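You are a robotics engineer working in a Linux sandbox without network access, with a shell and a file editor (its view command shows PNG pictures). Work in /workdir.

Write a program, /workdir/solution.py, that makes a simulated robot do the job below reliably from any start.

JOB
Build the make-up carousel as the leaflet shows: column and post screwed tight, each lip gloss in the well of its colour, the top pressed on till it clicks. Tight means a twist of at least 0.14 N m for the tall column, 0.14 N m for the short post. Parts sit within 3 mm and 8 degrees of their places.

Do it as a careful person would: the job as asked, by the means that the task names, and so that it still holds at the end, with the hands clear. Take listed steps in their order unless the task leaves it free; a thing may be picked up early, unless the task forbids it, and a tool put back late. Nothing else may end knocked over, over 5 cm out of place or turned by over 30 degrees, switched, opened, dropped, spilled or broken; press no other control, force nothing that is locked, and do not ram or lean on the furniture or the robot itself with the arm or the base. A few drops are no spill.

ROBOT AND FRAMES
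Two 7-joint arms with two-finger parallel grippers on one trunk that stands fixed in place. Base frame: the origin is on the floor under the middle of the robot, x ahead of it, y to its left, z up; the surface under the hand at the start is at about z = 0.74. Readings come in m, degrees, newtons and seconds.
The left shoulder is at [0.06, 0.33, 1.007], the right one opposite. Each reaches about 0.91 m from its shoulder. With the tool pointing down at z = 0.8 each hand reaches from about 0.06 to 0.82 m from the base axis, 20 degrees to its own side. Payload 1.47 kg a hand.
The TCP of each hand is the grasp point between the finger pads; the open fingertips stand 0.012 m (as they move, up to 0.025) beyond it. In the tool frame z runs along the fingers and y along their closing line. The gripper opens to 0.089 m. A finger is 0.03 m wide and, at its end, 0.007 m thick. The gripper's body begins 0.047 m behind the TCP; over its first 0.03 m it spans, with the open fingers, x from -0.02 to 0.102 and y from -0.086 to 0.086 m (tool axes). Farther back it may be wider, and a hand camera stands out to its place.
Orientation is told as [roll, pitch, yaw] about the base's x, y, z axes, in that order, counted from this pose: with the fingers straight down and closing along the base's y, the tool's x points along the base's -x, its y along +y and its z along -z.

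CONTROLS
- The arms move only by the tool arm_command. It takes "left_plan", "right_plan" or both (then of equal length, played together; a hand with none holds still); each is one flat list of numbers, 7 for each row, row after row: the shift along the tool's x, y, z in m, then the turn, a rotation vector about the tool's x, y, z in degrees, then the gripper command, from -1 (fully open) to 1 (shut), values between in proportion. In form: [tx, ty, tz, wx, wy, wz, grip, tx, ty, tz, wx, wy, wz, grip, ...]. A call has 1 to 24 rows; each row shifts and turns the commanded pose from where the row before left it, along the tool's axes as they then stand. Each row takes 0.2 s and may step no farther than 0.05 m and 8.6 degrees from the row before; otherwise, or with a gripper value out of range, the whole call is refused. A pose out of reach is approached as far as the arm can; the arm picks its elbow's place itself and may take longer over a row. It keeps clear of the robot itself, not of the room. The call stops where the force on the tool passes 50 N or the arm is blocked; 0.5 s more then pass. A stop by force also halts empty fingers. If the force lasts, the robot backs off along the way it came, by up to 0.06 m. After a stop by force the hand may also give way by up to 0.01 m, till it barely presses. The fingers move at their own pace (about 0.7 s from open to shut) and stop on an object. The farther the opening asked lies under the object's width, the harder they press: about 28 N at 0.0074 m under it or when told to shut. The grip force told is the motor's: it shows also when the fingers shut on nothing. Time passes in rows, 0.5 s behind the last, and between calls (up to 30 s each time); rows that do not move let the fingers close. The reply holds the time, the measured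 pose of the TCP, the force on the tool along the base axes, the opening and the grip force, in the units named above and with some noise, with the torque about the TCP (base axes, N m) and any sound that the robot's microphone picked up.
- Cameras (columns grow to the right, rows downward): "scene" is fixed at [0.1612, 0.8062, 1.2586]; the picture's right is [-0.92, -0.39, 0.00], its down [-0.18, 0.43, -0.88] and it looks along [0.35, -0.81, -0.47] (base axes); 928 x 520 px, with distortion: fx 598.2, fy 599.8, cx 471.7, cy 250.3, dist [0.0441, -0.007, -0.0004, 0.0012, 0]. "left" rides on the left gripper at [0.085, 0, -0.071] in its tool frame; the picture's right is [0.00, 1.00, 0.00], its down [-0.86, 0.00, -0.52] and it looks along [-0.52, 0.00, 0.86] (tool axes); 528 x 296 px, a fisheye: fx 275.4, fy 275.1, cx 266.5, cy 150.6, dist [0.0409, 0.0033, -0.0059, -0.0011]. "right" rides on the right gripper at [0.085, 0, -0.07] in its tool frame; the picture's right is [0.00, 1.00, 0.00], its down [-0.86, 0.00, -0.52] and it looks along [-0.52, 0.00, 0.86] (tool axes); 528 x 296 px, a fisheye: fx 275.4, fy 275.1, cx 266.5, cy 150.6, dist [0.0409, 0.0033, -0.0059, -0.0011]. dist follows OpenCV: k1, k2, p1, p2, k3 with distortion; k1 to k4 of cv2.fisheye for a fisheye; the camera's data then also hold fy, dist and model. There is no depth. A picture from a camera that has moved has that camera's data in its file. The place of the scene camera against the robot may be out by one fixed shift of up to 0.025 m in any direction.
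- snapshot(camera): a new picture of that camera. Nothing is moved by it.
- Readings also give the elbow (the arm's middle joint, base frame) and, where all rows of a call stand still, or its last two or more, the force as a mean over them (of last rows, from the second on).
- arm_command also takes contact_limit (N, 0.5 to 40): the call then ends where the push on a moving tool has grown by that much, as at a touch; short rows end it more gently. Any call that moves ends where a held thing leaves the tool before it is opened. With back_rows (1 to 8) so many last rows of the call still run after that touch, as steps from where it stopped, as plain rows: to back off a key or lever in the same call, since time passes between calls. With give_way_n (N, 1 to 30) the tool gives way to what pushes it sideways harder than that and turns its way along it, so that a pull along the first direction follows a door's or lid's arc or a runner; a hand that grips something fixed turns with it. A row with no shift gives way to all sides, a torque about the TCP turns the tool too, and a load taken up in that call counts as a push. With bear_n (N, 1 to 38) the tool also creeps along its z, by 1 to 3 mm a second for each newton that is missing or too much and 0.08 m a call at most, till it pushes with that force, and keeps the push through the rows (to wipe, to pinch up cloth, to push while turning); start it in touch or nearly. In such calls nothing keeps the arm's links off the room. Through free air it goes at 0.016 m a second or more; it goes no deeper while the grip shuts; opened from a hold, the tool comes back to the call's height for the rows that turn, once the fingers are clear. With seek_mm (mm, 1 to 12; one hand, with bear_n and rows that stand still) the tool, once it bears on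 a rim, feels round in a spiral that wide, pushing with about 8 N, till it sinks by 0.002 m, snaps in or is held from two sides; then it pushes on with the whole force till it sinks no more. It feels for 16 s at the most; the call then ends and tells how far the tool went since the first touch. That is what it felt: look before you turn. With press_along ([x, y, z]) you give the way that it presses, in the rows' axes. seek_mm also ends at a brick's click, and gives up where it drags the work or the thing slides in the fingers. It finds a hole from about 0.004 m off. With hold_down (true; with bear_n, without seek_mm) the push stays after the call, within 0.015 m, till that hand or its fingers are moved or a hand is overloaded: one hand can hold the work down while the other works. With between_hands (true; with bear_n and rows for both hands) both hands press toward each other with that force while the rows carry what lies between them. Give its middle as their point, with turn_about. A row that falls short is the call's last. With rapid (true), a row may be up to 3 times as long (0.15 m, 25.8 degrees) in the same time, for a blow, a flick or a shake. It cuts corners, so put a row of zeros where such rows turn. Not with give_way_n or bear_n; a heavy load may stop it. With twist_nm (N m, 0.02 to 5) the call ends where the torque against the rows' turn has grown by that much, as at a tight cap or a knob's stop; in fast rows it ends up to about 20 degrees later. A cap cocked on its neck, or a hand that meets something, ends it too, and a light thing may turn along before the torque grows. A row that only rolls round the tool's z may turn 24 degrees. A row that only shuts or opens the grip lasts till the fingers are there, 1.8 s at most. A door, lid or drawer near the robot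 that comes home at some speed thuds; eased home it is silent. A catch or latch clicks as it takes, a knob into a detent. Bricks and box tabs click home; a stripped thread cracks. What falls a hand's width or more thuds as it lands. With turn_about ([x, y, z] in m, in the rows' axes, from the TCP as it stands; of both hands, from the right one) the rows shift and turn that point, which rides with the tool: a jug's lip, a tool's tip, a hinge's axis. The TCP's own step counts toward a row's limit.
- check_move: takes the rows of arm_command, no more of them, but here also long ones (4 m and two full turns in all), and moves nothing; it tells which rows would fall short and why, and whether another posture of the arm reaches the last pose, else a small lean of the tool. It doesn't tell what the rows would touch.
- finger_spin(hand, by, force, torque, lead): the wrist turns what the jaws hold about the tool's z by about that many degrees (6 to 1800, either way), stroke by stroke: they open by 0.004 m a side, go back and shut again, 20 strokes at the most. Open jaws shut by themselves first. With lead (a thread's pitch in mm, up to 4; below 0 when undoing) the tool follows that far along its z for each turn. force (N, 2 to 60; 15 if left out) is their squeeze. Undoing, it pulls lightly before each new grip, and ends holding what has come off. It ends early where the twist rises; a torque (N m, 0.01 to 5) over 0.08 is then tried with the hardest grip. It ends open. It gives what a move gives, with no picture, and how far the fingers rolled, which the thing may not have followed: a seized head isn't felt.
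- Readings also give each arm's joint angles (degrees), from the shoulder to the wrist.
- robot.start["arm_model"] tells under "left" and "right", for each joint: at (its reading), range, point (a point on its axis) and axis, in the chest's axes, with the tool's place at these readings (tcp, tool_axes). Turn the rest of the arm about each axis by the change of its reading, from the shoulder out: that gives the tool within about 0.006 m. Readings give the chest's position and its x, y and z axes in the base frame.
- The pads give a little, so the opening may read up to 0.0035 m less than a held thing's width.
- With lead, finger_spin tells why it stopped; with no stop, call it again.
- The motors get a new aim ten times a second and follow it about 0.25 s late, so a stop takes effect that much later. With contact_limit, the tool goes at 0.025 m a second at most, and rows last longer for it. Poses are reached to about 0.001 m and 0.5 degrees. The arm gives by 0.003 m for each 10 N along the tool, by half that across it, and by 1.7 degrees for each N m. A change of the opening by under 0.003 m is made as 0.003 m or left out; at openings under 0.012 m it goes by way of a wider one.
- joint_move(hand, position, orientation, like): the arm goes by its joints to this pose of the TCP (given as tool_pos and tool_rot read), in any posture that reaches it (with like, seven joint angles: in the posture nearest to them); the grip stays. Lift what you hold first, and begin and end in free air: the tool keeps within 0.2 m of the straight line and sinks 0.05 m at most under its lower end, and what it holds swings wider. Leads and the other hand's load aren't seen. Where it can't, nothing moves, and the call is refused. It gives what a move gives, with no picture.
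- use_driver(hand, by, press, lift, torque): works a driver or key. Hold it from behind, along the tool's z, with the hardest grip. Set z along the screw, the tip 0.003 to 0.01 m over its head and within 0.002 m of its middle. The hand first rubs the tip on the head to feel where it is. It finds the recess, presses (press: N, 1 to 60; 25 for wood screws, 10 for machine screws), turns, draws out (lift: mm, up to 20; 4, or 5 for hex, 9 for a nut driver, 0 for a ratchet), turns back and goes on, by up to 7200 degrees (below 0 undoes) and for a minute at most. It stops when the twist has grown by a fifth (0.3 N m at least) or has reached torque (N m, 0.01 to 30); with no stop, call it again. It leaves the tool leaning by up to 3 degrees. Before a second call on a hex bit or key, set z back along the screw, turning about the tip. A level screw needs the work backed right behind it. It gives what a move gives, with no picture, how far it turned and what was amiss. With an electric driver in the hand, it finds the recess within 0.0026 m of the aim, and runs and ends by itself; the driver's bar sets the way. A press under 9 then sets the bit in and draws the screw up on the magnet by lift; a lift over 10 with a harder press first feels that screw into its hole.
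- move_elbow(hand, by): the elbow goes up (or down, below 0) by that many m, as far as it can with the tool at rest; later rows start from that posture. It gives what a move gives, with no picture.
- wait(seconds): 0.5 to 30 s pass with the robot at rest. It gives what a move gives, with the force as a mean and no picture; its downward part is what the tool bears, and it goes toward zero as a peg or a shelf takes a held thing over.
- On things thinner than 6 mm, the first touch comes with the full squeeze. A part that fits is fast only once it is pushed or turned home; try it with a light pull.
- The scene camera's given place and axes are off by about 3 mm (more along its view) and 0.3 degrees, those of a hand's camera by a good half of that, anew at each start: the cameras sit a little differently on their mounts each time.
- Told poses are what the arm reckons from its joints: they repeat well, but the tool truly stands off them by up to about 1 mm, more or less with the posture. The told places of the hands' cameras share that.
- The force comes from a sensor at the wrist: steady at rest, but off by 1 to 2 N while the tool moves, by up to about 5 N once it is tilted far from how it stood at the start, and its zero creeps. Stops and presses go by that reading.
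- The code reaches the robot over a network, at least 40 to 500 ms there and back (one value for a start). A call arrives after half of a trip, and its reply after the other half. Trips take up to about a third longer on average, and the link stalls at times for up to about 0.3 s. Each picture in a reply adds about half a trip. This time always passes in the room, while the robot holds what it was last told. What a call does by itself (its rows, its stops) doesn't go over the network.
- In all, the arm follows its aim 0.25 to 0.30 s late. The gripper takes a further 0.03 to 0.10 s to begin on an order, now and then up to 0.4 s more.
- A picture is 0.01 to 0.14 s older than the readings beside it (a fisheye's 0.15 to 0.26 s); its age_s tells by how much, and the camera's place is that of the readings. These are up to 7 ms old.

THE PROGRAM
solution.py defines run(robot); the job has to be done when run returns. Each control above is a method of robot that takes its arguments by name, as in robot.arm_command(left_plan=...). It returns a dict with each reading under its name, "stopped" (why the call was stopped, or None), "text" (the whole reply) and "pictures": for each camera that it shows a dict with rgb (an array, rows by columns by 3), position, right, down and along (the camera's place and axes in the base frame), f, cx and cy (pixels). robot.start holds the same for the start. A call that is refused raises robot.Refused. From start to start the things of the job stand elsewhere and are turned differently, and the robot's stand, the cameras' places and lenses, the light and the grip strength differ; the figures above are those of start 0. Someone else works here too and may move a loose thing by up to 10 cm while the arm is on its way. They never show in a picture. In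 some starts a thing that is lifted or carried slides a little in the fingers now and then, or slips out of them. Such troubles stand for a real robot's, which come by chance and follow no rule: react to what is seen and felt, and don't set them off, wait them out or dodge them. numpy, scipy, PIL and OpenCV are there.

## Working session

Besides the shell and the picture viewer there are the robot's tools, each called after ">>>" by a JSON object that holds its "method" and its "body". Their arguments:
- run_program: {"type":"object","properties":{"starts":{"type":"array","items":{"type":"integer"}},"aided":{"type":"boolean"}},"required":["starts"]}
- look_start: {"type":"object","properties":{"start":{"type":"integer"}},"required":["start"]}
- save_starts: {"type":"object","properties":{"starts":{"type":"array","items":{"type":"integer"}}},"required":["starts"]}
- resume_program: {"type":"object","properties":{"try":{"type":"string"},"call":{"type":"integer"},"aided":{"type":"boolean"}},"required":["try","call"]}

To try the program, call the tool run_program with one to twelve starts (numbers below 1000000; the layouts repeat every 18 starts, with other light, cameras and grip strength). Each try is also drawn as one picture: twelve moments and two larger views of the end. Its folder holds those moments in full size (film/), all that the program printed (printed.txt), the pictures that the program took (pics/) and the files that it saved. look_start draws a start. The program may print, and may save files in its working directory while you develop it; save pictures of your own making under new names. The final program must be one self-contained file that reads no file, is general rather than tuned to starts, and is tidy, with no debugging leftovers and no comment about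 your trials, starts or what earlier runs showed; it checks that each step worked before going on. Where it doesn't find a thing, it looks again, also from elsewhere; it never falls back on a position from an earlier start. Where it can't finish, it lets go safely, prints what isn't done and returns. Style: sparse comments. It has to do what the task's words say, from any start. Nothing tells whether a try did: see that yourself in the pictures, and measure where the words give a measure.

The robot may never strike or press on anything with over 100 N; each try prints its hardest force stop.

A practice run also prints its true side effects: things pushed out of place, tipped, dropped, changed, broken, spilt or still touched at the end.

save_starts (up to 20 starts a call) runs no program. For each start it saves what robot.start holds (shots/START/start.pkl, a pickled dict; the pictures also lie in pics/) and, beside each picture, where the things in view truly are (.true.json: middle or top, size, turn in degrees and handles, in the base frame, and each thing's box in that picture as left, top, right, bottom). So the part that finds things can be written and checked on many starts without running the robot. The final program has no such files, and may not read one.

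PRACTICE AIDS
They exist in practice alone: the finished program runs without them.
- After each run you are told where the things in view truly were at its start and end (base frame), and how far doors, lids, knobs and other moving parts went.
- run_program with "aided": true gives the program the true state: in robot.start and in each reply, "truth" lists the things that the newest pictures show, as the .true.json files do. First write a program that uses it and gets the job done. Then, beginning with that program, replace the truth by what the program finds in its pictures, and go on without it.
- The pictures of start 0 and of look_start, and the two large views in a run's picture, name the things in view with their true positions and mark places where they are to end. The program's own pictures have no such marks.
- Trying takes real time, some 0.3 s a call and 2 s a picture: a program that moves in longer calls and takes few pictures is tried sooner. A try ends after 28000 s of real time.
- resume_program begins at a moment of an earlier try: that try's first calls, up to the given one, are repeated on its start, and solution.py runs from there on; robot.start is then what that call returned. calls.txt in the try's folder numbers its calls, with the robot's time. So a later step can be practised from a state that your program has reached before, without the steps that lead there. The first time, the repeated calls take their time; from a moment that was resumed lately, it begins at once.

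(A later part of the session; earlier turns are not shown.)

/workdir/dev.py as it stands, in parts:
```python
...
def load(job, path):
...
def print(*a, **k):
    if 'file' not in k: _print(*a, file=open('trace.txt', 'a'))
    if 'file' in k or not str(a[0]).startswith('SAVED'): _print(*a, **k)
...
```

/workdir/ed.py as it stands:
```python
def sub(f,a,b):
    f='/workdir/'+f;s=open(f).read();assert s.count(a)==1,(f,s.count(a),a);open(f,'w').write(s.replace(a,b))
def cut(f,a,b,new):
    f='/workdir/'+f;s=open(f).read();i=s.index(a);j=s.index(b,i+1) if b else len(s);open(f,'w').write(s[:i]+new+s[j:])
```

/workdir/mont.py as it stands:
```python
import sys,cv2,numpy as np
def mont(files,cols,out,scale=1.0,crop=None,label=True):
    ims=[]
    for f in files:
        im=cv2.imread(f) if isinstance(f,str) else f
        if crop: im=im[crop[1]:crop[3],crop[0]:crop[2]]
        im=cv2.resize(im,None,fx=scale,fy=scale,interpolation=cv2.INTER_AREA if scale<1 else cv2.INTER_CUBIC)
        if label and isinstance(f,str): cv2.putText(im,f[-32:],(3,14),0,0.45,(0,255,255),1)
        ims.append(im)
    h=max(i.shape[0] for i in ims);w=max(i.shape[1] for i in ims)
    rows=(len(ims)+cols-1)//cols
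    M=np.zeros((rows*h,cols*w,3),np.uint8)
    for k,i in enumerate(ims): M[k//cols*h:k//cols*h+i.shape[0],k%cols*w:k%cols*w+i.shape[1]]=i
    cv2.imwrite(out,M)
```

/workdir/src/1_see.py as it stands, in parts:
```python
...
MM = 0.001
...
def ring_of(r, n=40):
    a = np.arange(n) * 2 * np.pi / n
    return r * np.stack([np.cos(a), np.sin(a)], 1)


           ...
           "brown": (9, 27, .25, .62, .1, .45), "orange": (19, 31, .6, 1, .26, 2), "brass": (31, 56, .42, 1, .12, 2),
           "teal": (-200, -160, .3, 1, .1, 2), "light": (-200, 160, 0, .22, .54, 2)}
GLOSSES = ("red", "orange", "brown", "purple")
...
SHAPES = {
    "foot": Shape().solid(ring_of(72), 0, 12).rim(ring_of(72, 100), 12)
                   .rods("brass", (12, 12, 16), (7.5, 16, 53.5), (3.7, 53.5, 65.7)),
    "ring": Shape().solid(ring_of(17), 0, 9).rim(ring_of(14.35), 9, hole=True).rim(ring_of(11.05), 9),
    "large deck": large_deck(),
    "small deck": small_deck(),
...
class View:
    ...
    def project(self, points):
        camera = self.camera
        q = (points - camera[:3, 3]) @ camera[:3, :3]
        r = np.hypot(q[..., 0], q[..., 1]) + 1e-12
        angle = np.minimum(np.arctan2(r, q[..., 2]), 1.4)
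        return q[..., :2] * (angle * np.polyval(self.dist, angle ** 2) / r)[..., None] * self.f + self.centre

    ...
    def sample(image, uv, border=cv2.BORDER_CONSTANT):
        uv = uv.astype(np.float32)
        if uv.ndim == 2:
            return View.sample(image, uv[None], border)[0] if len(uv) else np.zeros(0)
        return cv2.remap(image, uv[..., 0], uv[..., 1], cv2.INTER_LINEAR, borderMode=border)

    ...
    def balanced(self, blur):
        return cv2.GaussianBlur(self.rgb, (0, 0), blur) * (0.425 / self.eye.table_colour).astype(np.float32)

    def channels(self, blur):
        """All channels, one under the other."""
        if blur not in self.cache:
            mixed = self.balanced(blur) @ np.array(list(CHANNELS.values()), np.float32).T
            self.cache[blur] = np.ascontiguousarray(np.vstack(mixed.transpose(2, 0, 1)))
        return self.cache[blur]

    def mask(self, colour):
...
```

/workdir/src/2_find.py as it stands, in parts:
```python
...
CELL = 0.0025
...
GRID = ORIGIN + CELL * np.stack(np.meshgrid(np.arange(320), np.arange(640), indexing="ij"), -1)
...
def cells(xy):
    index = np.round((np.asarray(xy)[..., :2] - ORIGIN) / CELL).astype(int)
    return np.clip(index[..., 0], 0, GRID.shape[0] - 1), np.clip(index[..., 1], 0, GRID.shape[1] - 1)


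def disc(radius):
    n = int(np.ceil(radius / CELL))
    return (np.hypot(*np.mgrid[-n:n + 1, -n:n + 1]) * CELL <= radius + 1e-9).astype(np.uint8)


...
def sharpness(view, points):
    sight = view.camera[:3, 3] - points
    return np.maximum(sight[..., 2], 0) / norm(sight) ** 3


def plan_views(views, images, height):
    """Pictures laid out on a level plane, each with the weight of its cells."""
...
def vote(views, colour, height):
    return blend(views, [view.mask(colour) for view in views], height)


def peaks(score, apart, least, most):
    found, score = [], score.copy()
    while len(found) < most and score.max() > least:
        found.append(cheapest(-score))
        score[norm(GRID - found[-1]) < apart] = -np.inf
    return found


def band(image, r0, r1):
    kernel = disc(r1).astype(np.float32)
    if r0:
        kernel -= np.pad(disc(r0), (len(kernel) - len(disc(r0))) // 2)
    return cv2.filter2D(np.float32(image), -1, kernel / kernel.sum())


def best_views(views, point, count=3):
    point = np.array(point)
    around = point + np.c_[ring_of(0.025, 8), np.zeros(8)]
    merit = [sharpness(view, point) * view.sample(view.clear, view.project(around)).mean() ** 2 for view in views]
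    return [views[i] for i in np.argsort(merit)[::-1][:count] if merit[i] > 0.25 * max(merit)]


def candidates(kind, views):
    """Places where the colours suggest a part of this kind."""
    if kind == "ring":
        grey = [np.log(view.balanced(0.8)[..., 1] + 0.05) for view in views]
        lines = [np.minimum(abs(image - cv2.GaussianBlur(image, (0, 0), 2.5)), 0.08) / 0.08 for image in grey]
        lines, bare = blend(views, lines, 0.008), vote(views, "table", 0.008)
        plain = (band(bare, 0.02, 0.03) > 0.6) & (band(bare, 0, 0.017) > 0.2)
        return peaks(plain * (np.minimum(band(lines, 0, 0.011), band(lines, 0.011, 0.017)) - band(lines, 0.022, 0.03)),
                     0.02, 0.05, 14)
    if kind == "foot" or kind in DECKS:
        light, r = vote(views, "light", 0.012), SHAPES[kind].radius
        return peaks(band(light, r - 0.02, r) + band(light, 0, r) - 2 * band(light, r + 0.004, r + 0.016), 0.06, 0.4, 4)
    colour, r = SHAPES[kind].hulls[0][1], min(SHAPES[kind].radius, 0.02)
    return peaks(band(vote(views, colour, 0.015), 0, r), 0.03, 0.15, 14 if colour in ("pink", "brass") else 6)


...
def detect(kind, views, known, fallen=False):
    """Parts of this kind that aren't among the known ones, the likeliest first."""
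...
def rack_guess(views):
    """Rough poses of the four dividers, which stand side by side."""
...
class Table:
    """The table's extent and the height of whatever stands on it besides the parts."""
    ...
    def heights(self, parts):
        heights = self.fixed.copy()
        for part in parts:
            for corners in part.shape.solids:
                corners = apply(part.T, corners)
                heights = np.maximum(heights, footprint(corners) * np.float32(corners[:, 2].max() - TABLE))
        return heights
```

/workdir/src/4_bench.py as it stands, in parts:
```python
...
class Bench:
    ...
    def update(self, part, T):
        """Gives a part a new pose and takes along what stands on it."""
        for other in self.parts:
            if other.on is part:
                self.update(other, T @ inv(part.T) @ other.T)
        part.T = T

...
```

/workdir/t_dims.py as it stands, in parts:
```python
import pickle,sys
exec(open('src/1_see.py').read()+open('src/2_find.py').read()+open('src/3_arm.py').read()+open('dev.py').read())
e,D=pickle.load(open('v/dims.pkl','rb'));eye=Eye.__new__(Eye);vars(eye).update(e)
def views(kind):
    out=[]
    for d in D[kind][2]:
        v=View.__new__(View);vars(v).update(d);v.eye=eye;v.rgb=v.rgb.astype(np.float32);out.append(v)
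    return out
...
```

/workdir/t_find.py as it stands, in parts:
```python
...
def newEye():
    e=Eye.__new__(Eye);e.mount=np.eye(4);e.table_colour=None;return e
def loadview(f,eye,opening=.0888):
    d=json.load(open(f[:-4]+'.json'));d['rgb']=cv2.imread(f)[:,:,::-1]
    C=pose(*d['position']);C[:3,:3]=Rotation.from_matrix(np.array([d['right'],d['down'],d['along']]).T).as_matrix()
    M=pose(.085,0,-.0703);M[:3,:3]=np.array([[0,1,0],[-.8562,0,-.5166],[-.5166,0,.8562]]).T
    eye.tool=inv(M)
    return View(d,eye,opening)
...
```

View /workdir/v/a.png

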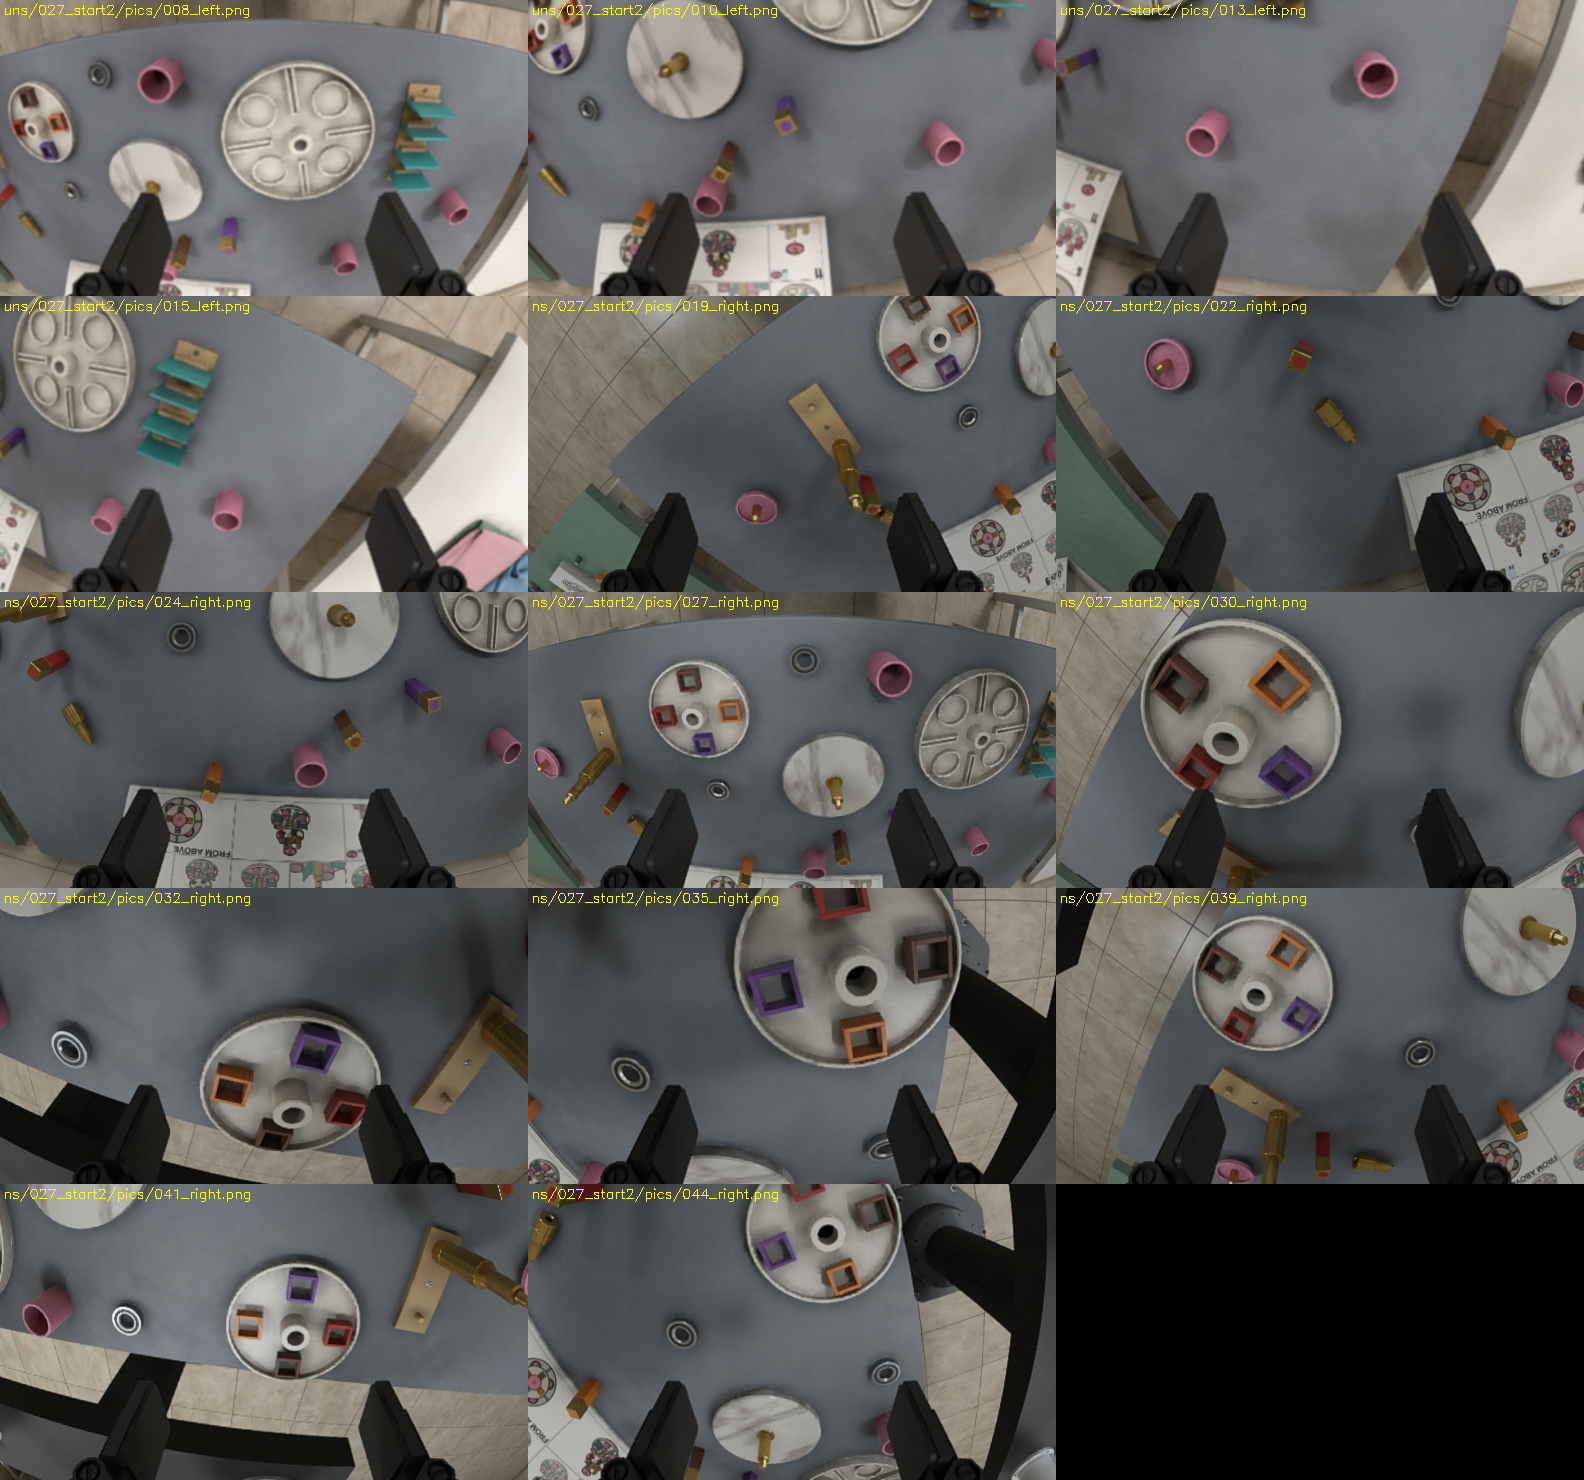

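```bash
cd /workdir && cat > t3.py <<'E'
exec(open('t_find.py').read().split("if __name__")[0])
from mont import mont
st=pickle.load(open('runs/027_start2/state_trouble0.pkl','rb'))
eyes={}
for h,a in zip(('left','right'),st['arms']):
    e=newEye(); vars(e).update(a['eye']); eyes[h]=e
fs=sorted(glob.glob('runs/027_start2/pics/*.png'))[3:]
vs=[loadview(f,eyes[f[:-4].split('_')[-1]]) for f in fs[11:22]]
ims=[]
for V in (vs[:3],vs):
    light=vote(V,'light',.012); r=SHAPES['small deck'].radius
    sc=band(light, r - 0.02, r) + band(light, 0, r) - 2 * band(light, r + 0.004, r + 0.016)
    print(candidates('small deck',V), sc[cells((.34,-.22))])
    ims+= [np.dstack([np.uint8(np.clip(x,0,1)*255)[::-1,::-1]]*3) for x in (light,sc)]
ims+=[np.dstack([np.uint8(v.mask('light')*255)]*3) for v in vs[:2]]
mont(ims,2,'v/a.png')
E
python3 t3.py
```

```text
[array([ 0.5575, -0.085 ]), array([0.29  , 0.0375]), array([ 0.435, -0.54 ]), array([ 0.9325, -0.1975])] 0.0913434
[array([ 0.555, -0.085]), array([0.3675, 0.4675]), array([0.3  , 0.695]), array([0.3425, 0.5425])] 0.06678629
```

View /workdir/v/a.png

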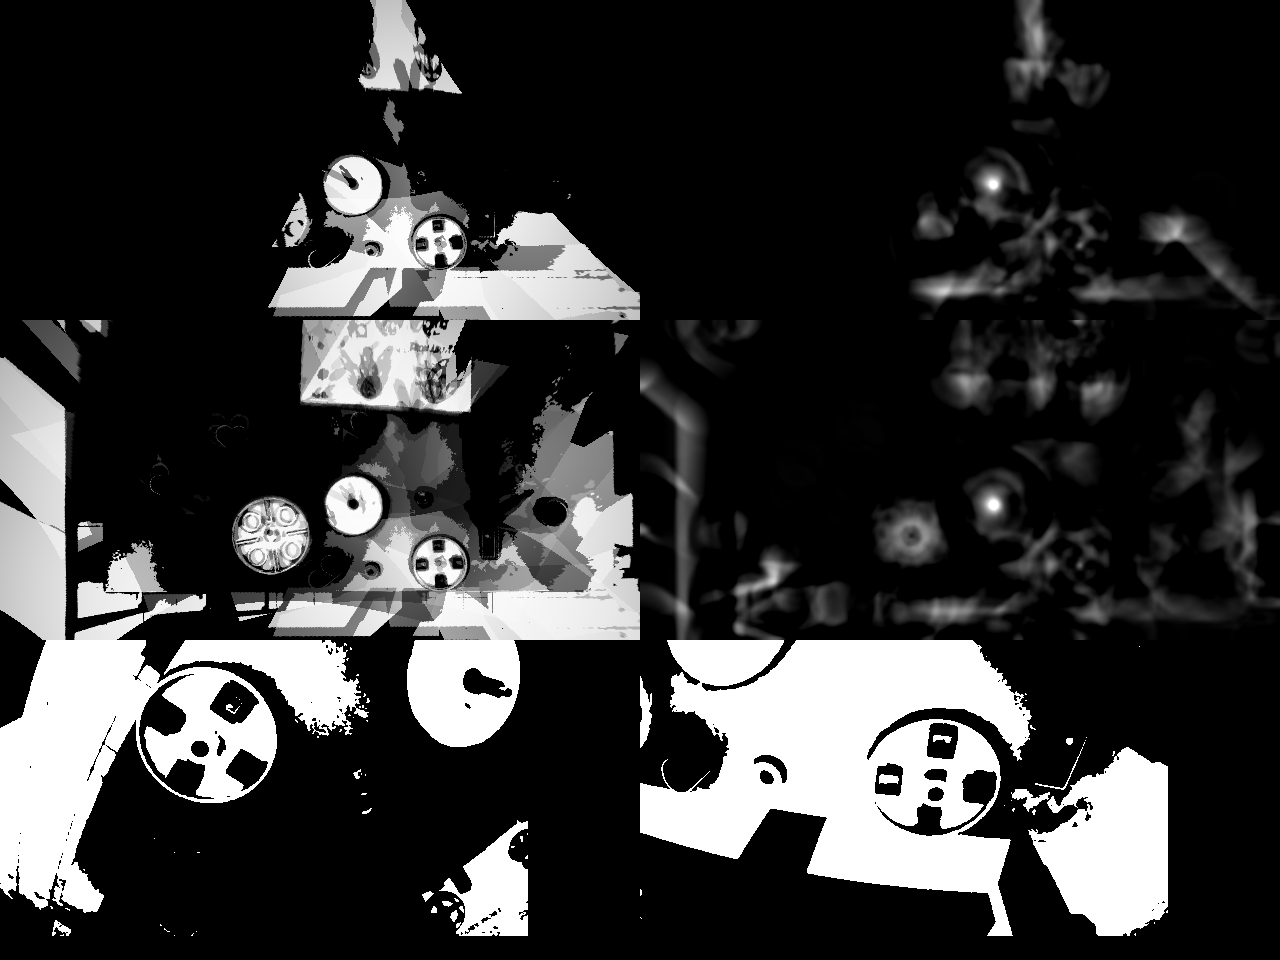

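```bash
cd /workdir
cat > t3.py <<'E'
exec(open('t_find.py').read().split("if __name__")[0])
from mont import mont
def load_run(run,state):
    st=pickle.load(open(f'runs/{run}/state_{state}.pkl','rb'))
    eyes={}
    for h,a in zip(('left','right'),st['arms']):
        e=newEye(); vars(e).update(a['eye']); eyes[h]=e
    fs=sorted(glob.glob(f'runs/{run}/pics/*.png'),key=lambda f:int(f.split('/')[-1].split('_')[0]))[3:]
    return st,fs,lambda f,o=.0888:loadview(f,eyes[f[:-4].split('_')[-1]],o)
def rims(views, r, height):
    greys = [np.log(view.balanced(0.8)[..., 1] + 0.05) for view in views]
    total, count = np.zeros((2, *GRID.shape[:2]), np.float32), 0.5
    for image, weight in plan_views(views, greys, height):
        slope = np.array(np.gradient(cv2.GaussianBlur(image, (0, 0), 0.7)))
        weight = cv2.erode(weight, np.ones((5, 5), np.uint8))
        total, count = total + slope * weight / (np.hypot(*slope) + 0.03), count + weight
    n = int(r / CELL) + 3
    way = np.mgrid[-n:n + 1, -n:n + 1] * CELL
    ring = np.exp(-((np.hypot(*way) - r) / CELL) ** 2)
    return -sum(cv2.filter2D(np.float32(s / count), -1, np.float32(ring * w / r / ring.sum())) for s, w in zip(total, way))
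if __name__=='__main__':
  ims=[]
  st,fs,lv=load_run('027_start2','trouble0')
  vs=[lv(f) for f in fs[:22]]
  for V in (vs[:8],vs[11:14],vs[14:22]):
    for kind,h in (('small deck',.0117),('foot',.012),('large deck',.018)):
        sc=rims(V,SHAPES[kind].radius,h)
        print(kind,[(tuple(np.round(p,3)),round(float(sc[cells(p)]),2)) for p in peaks(sc,.03,.05,4)])
        ims.append(np.dstack([np.uint8(np.clip(sc*2,0,1)*255)[::-1,::-1]]*3))
  mont(ims,3,'v/a.png',.8)
E
python3 t3.py | sed 's/np.float64//g'
```

```text
small deck [(((0.45), (-0.263)), 0.55), (((0.562), (-0.088)), 0.43), (((0.875), (-0.015)), 0.29), (((0.348), (0.542)), 0.22)]
foot [(((0.555), (-0.085)), 0.77), (((0.878), (-0.02)), 0.27), (((0.86), (-0.313)), 0.24), (((0.47), (0.125)), 0.24)]
large deck [(((0.478), (0.12)), 0.5), (((0.88), (-0.29)), 0.19), (((0.568), (-0.06)), 0.19), (((0.89), (-0.035)), 0.18)]
small deck [(((0.56), (-0.09)), 0.44), (((0.288), (-0.1)), 0.36), (((0.288), (-0.01)), 0.27), (((0.288), (-0.042)), 0.26)]
foot [(((0.555), (-0.085)), 0.69), (((0.28), (-0.095)), 0.36), (((0.28), (-0.065)), 0.27), (((0.282), (-0.032)), 0.26)]
large deck [(((0.302), (-0.078)), 0.28), (((0.322), (-0.1)), 0.26), (((0.28), (-0.057)), 0.22), (((0.46), (-0.292)), 0.21)]
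small deck [(((0.408), (-0.303)), 0.57), (((0.562), (-0.088)), 0.43), (((0.872), (-0.015)), 0.28), (((0.452), (0.1)), 0.24)]
foot [(((0.555), (-0.085)), 0.77), (((0.878), (-0.02)), 0.27), (((0.86), (-0.313)), 0.24), (((0.47), (0.125)), 0.23)]
large deck [(((0.478), (0.12)), 0.49), (((0.568), (-0.06)), 0.19), (((0.892), (-0.037)), 0.18), (((0.878), (-0.315)), 0.18)]
```

```bash
cd /workdir && cat > t4.py <<'E'
exec(open('t3.py').read().split("if __name__=='__main__':\n  ims")[0])
def rims(views, r, height, blur=0.5, eps=.03):
    greys = [np.log(view.balanced(0.8)[..., 1] + 0.05) for view in views]
    total, count = 0, 0.5
    for image, weight in plan_views(views, greys, height):
        slope = sum(k*g for k,g in zip((1,1j),np.gradient(image)))
        weight = cv2.erode(weight, np.ones((3, 3), np.uint8))
        total, count = total + weight * slope**2 / (abs(slope)**2 + eps**2), count + weight
    n = int(r / CELL) + 3
    x,y = np.mgrid[-n:n + 1, -n:n + 1] * CELL
    ring = np.exp(-((np.hypot(x,y) - r+.001) / CELL) ** 2)
    k=ring*((x+1j*y)/r)**2/ring.sum()
    total=total/count
    return sum(cv2.filter2D(np.float32(f(total)), -1, np.float32(f(k))) for f in (np.real,np.imag))
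ims=[]
st,fs,lv=load_run('027_start2','trouble0')
vs=[lv(f) for f in fs[:22]]
for V in (vs[:8],vs[8:11],vs[11:14],vs[14:22]):
    for kind,h in (('small deck',.0117),('foot',.012),('large deck',.018)):
        sc=rims(V,SHAPES[kind].radius,h)
        print(kind,[(tuple(np.round(p,3)),round(float(sc[cells(p)]),2)) for p in peaks(sc,.03,.05,4)])
        ims.append(np.dstack([np.uint8(np.clip(sc*1.5,0,1)*255)[::-1,::-1]]*3))
mont(ims,3,'v/a.png',.8)
E
python3 t4.py | sed 's/np.float64//g'
```

```text
small deck [(((0.45), (-0.263)), 0.69), (((0.548), (-0.09)), 0.36), (((0.518), (0.127)), 0.33), (((0.475), (0.155)), 0.32)]
foot [(((0.555), (-0.085)), 0.76), (((0.448), (-0.26)), 0.59), (((0.512), (0.122)), 0.32), (((0.855), (-0.335)), 0.25)]
large deck [(((0.48), (0.12)), 0.72), (((0.53), (-0.088)), 0.28), (((0.565), (-0.068)), 0.25), (((0.57), (-0.1)), 0.24)]
small deck [(((0.41), (-0.3)), 0.64), (((0.55), (-0.105)), 0.31), (((0.22), (-0.055)), 0.19), (((0.478), (-0.332)), 0.19)]
foot [(((0.412), (-0.298)), 0.51), (((0.552), (-0.088)), 0.35), (((0.425), (-0.162)), 0.2), (((0.465), (-0.328)), 0.17)]
large deck [(((0.452), (-0.298)), 0.21), (((0.54), (-0.065)), 0.19), (((0.43), (-0.332)), 0.18), (((0.39), (-0.065)), 0.15)]
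small deck [(((0.41), (-0.3)), 0.71), (((0.562), (-0.088)), 0.33), (((0.29), (-0.105)), 0.27), (((0.732), (-0.155)), 0.21)]
foot [(((0.555), (-0.085)), 0.64), (((0.415), (-0.298)), 0.59), (((0.298), (-0.103)), 0.23), (((0.858), (-0.328)), 0.19)]
large deck [(((0.54), (-0.065)), 0.27), (((0.325), (-0.115)), 0.24), (((0.445), (-0.305)), 0.22), (((0.528), (-0.093)), 0.2)]
small deck [(((0.408), (-0.3)), 0.69), (((0.548), (-0.09)), 0.36), (((0.518), (0.125)), 0.33), (((0.47), (0.155)), 0.32)]
foot [(((0.555), (-0.085)), 0.76), (((0.408), (-0.298)), 0.6), (((0.512), (0.122)), 0.32), (((0.852), (-0.332)), 0.25)]
large deck [(((0.48), (0.12)), 0.72), (((0.53), (-0.088)), 0.27), (((0.438), (-0.303)), 0.25), (((0.57), (-0.098)), 0.24)]
```

```bash
cd /workdir && cat > t4.py <<'E'
exec(open('t3.py').read().split("if __name__=='__main__':\n  ims")[0])
def rims(views, r, height, width=CELL, eps=.03):
    greys = [np.log(view.balanced(0.8)[..., 1] + 0.05) for view in views]
    total, count = 0, 0.5
    for image, weight in plan_views(views, greys, height):
        slope = sum(k*g for k,g in zip((1,1j),np.gradient(image)))
        weight = cv2.erode(weight, np.ones((3, 3), np.uint8))
        total, count = total + weight * slope**2 / (abs(slope)**2 + eps**2), count + weight
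    n = int(r / CELL) + 5
    x,y = np.mgrid[-n:n + 1, -n:n + 1] * CELL
    ring = np.exp(-((np.hypot(x,y) - r+.001) / width) ** 2)
    k=ring*np.exp(2j*np.arctan2(y,x))/ring.sum()
    total=total/count
    return sum(cv2.filter2D(np.float32(f(total)), -1, np.float32(f(k))) for f in (np.real,np.imag))
ims=[]
for run,state in (('027_start2','trouble0'),('027_start1','0'),('027_start3','0'),('027_start4','0')):
  st,fs,lv=load_run(run,state)
  vs=[lv(f) for f in fs[:14]]
  print(run)
  for V in (vs[:8],vs[8:11],vs[11:14]):
    for w in (.0025,.005):
        sc=rims(V,.014,.009,w)
        print(' ',w,[(tuple(np.round(p,3)),round(float(sc[cells(p)]),2)) for p in peaks(sc,.02,.05,6)])
  print('  old',np.round(candidates('ring',vs[:8])[:3],3).tolist())
E
python3 t4.py | sed 's/np.float64//g;s/[()]//g'
```

```text
027_start2
  0.0025 [0.388, -0.13, 0.59, 0.5, -0.263, 0.58, 0.558, -0.085, 0.58, 0.408, -0.27, 0.57, 0.58, -0.255, 0.56, 0.458, -0.313, 0.55]
  0.005 [0.498, -0.263, 0.57, 0.408, -0.268, 0.56, 0.455, -0.31, 0.54, 0.388, -0.13, 0.53, 0.45, -0.22, 0.5, 0.58, -0.255, 0.5]
  0.0025 [0.582, -0.253, 0.59, 0.39, -0.13, 0.55, 0.455, -0.295, 0.46, 0.41, -0.292, 0.43, 0.408, -0.253, 0.4, 0.412, -0.34, 0.4]
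  0.005 [0.582, -0.253, 0.58, 0.388, -0.128, 0.51, 0.458, -0.295, 0.44, 0.41, -0.255, 0.39, 0.368, -0.303, 0.35, 0.41, -0.292, 0.35]
  0.0025 [0.39, -0.13, 0.56, 0.368, 0.0, 0.56, 0.578, -0.255, 0.55, 0.455, -0.295, 0.52, 0.37, -0.303, 0.5, 0.41, -0.342, 0.45]
  0.005 [0.58, -0.255, 0.53, 0.39, -0.128, 0.52, 0.368, 0.0, 0.51, 0.458, -0.298, 0.5, 0.37, -0.303, 0.47, 0.412, -0.342, 0.44]
  old [[0.58, -0.255], [0.388, -0.13], [0.59, -0.43]]
027_start1
  0.0025 [0.548, -0.055, 0.57, 0.5, -0.12, 0.54, 0.498, -0.36, 0.5, 0.675, 0.0, 0.5, 0.705, -0.155, 0.49, 0.612, 0.142, 0.49]
  0.005 [0.548, -0.055, 0.52, 0.5, -0.12, 0.5, 0.64, -0.22, 0.49, 0.705, -0.223, 0.46, 0.702, -0.158, 0.46, 0.612, 0.142, 0.45]
  0.0025 [0.548, -0.052, 0.62, 0.505, -0.123, 0.56, 0.695, -0.16, 0.49, 0.64, -0.16, 0.48, 0.698, -0.218, 0.45, 0.615, -0.325, 0.45]
  0.005 [0.55, -0.055, 0.55, 0.5, -0.12, 0.52, 0.64, -0.16, 0.47, 0.695, -0.16, 0.46, 0.7, -0.22, 0.45, 0.64, -0.218, 0.41]
  0.0025 [0.612, 0.14, 0.64, 0.612, 0.23, 0.63, 0.525, 0.232, 0.61, 0.525, 0.145, 0.6, 0.618, 0.35, 0.44, 0.652, 0.36, 0.42]
  0.005 [0.61, 0.14, 0.58, 0.525, 0.145, 0.56, 0.612, 0.23, 0.56, 0.528, 0.232, 0.54, 0.618, 0.353, 0.39, 0.652, 0.36, 0.37]
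  old [[0.5, -0.12], [0.548, -0.055], [0.498, -0.363]]
027_start3
  0.0025 [0.475, -0.133, 0.57, 0.53, -0.11, 0.55, 0.69, 0.175, 0.54, 0.558, -0.167, 0.51, 0.69, -0.083, 0.51, 0.495, 0.045, 0.49]
  0.005 [0.473, -0.13, 0.54, 0.53, -0.108, 0.53, 0.555, -0.165, 0.5, 0.69, 0.175, 0.49, 0.495, 0.045, 0.45, 0.578, 0.235, 0.44]
  0.0025 [0.685, -0.088, 0.53, 0.478, -0.13, 0.51, 0.552, -0.133, 0.49, 0.525, -0.105, 0.45, 0.558, -0.167, 0.42, 0.72, -0.088, 0.41]
  0.005 [0.475, -0.13, 0.49, 0.685, -0.088, 0.47, 0.555, -0.133, 0.44, 0.53, -0.105, 0.43, 0.495, -0.188, 0.4, 0.555, -0.167, 0.4]
  0.0025 [0.56, 0.32, 0.61, 0.475, 0.302, 0.6, 0.493, 0.218, 0.59, 0.58, 0.235, 0.55, 0.685, 0.18, 0.51, 0.765, 0.195, 0.48]
  0.005 [0.493, 0.218, 0.54, 0.56, 0.32, 0.54, 0.475, 0.302, 0.53, 0.58, 0.235, 0.49, 0.685, 0.18, 0.45, 0.765, 0.198, 0.39]
  old [[0.495, 0.045], [0.76, 0.2], [0.768, -0.172]]
027_start4
  0.0025 [0.45, -0.118, 0.62, 0.615, -0.245, 0.54, 0.565, -0.202, 0.53, 0.972, 0.147, 0.52, 0.522, -0.255, 0.52, 0.592, -0.047, 0.51]
  0.005 [0.45, -0.118, 0.56, 0.61, -0.245, 0.54, 0.562, -0.202, 0.53, 0.522, -0.253, 0.5, 0.57, -0.295, 0.48, 0.775, -0.14, 0.48]
  0.0025 [0.778, -0.14, 0.62, 0.455, -0.115, 0.59, 0.615, -0.245, 0.54, 0.788, -0.255, 0.51, 0.688, -0.31, 0.49, 0.568, -0.295, 0.48]
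  0.005 [0.452, -0.115, 0.56, 0.778, -0.14, 0.53, 0.612, -0.245, 0.47, 0.568, -0.292, 0.46, 0.788, -0.255, 0.43, 0.688, -0.313, 0.41]
  0.0025 [0.578, 0.198, 0.63, 0.488, 0.115, 0.61, 0.572, 0.107, 0.6, 0.49, 0.202, 0.57, 0.672, 0.112, 0.54, 0.493, 0.325, 0.49]
  0.005 [0.578, 0.198, 0.56, 0.488, 0.115, 0.56, 0.572, 0.107, 0.54, 0.493, 0.202, 0.51, 0.672, 0.112, 0.44, 0.55, 0.083, 0.38]
  old [[0.45, -0.118], [0.77, -0.14], [0.795, -0.25]]
```

```bash
cd /workdir && python3 - <<'E'
from ed import *
cut('src/2_find.py','def best_views','def best_views' if False else 'def candidates','''def circles(views, r, height):
    """How well the edges in the pictures follow a circle round each cell."""
    total, count = 0, 0.5
    for image, weight in plan_views(views, [view.shade() for view in views], height):
        slope, weight = np.tensordot([1, 1j], np.gradient(image), 1), cv2.erode(weight, disc(CELL))
        total, count = total + weight * slope ** 2 / (abs(slope) ** 2 + 0.001), count + weight
    n = int(r / CELL) + 4
    way = np.tensordot([1, 1j], np.mgrid[-n:n + 1, -n:n + 1], 1) * CELL
    rim = np.exp(-((abs(way) - r) / CELL) ** 2)
    kernel = np.exp(2j * np.angle(way)) * rim / rim.sum()
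    return sum(cv2.filter2D(np.float32(f(total / count)), -1, np.float32(f(kernel))) for f in (np.real, np.imag))


def best_views(views, point, count=3):
    point = np.array(point)
    around = point + np.c_[ring_of(0.025, 8), np.zeros(8)]
    merit = [sharpness(view, point) * view.sample(view.clear, view.project(around)).mean() ** 2 for view in views]
    return [views[i] for i in np.argsort(merit)[::-1][:count] if merit[i] > 0.25 * max(merit)]


''')
sub('src/2_find.py','''        grey = [np.log(view.balanced(0.8)[..., 1] + 0.05) for view in views]
''','''        grey = [view.shade() for view in views]
''')
sub('src/2_find.py','''        light, r = vote(views, "light", 0.012), SHAPES[kind].radius
        return peaks(band(light, r - 0.02, r) + band(light, 0, r) - 2 * band(light, r + 0.004, r + 0.016), 0.06, 0.4, 4)
''','''        return peaks(circles(views, SHAPES[kind].radius - MM, SHAPES[kind].solids[0][-1, 2]), 0.04, 0.25, 4)
''')
sub('src/2_find.py','Places where the colours suggest a part','Places where the colours or edges suggest a part')
sub('src/1_see.py','''    def channels(self, blur):''','''    def shade(self):
        return np.log(self.balanced(0.8)[..., 1] + 0.05)

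    def channels(self, blur):''')
sub('src/1_see.py',''', "light": (-200, 160, 0, .22, .54, 2)}''','''}''')
E
cat > t4.py <<'E'
exec(open('t3.py').read().split("def rims")[0])
maps=[]
for run,state in (('027_start2','trouble0'),('027_start1','0'),('027_start3','0'),('027_start4','0')):
    st,fs,lv=load_run(run,state)
    vs=[lv(f) for f in fs[:8]];known=[];s=run;t=time.time()
    for kind,n in [('large deck',1),('foot',1),('small deck',1),('column',1),('top',1),('pot',4),*[(c,1) for c in GLOSSES],('post',1),('ring',2),('divider',4)]:
        f=rack_guess(vs) if kind=='divider' else detect(kind,vs,known);known+=f[:n]
        s+=f' {kind[:5]} {min([p.score for p in f[:n]]+[1]):.2f}/{f[n].score if len(f)>n else 0:.2f}'+(' MISSING' if len(f)<n else '')+';'
    print(s,round(time.time()-t))
    if run[-1]=='2':
        print([(p.score,p.middle) for p in detect('small deck',[lv(f) for f in fs[11:14]],[p for p in known if p.kind!='small deck'],True)])
    tb=Table(vs,known);H=tb.heights(known)
    im=cv2.applyColorMap(np.uint8(np.clip(np.sqrt(H/.25),0,1)*255),cv2.COLORMAP_TURBO);im[tb.top==0]//=2;maps.append(im[::-1,::-1].copy())
mont(maps,2,'v/a.png',1.2)
E
python3 t4.py
```

```text
027_start2 large 0.52/0.03; foot 0.62/0.00; small 0.50/0.00; colum 0.69/0.22; top 0.84/0.32; pot 0.74/0.00; red 0.59/0.00; orang 0.71/0.00; brown 0.67/0.00; purpl 0.53/0.00; post 0.81/0.31; ring 0.59/0.19; divid 0.82/0.00; 7
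[(np.float64(0.39355428764953193), array([ 0.40678486, -0.30270723,  0.75415   ])), (np.float64(0.0), array([ 0.29374608, -0.10255705,  0.75415   ]))]
027_start1 large 0.74/0.05; foot 0.75/0.00; small 0.68/0.00; colum 0.72/0.22; top 0.87/0.35; pot 0.89/0.00; red 0.72/0.00; orang 0.76/0.00; brown 0.78/0.08; purpl 0.62/0.00; post 0.80/0.35; ring 0.94/0.22; divid 0.87/0.00; 7
027_start3 large 0.58/0.09; foot 0.71/0.00; small 0.64/0.00; colum 0.74/0.22; top 0.85/0.28; pot 0.88/0.00; red 0.63/0.00; orang 0.67/0.00; brown 0.76/0.12; purpl 0.64/0.00; post 0.66/0.40; ring 0.68/0.19; divid 0.82/0.00; 7
027_start4 large 0.77/0.05; foot 0.78/0.00; small 0.72/0.00; colum 0.63/0.17; top 0.91/0.31; pot 0.92/0.00; red 0.79/0.00; orang 0.75/0.00; brown 0.74/0.00; purpl 0.65/0.00; post 0.70/0.22; ring 0.86/0.26; divid 0.85/0.00; 7
```

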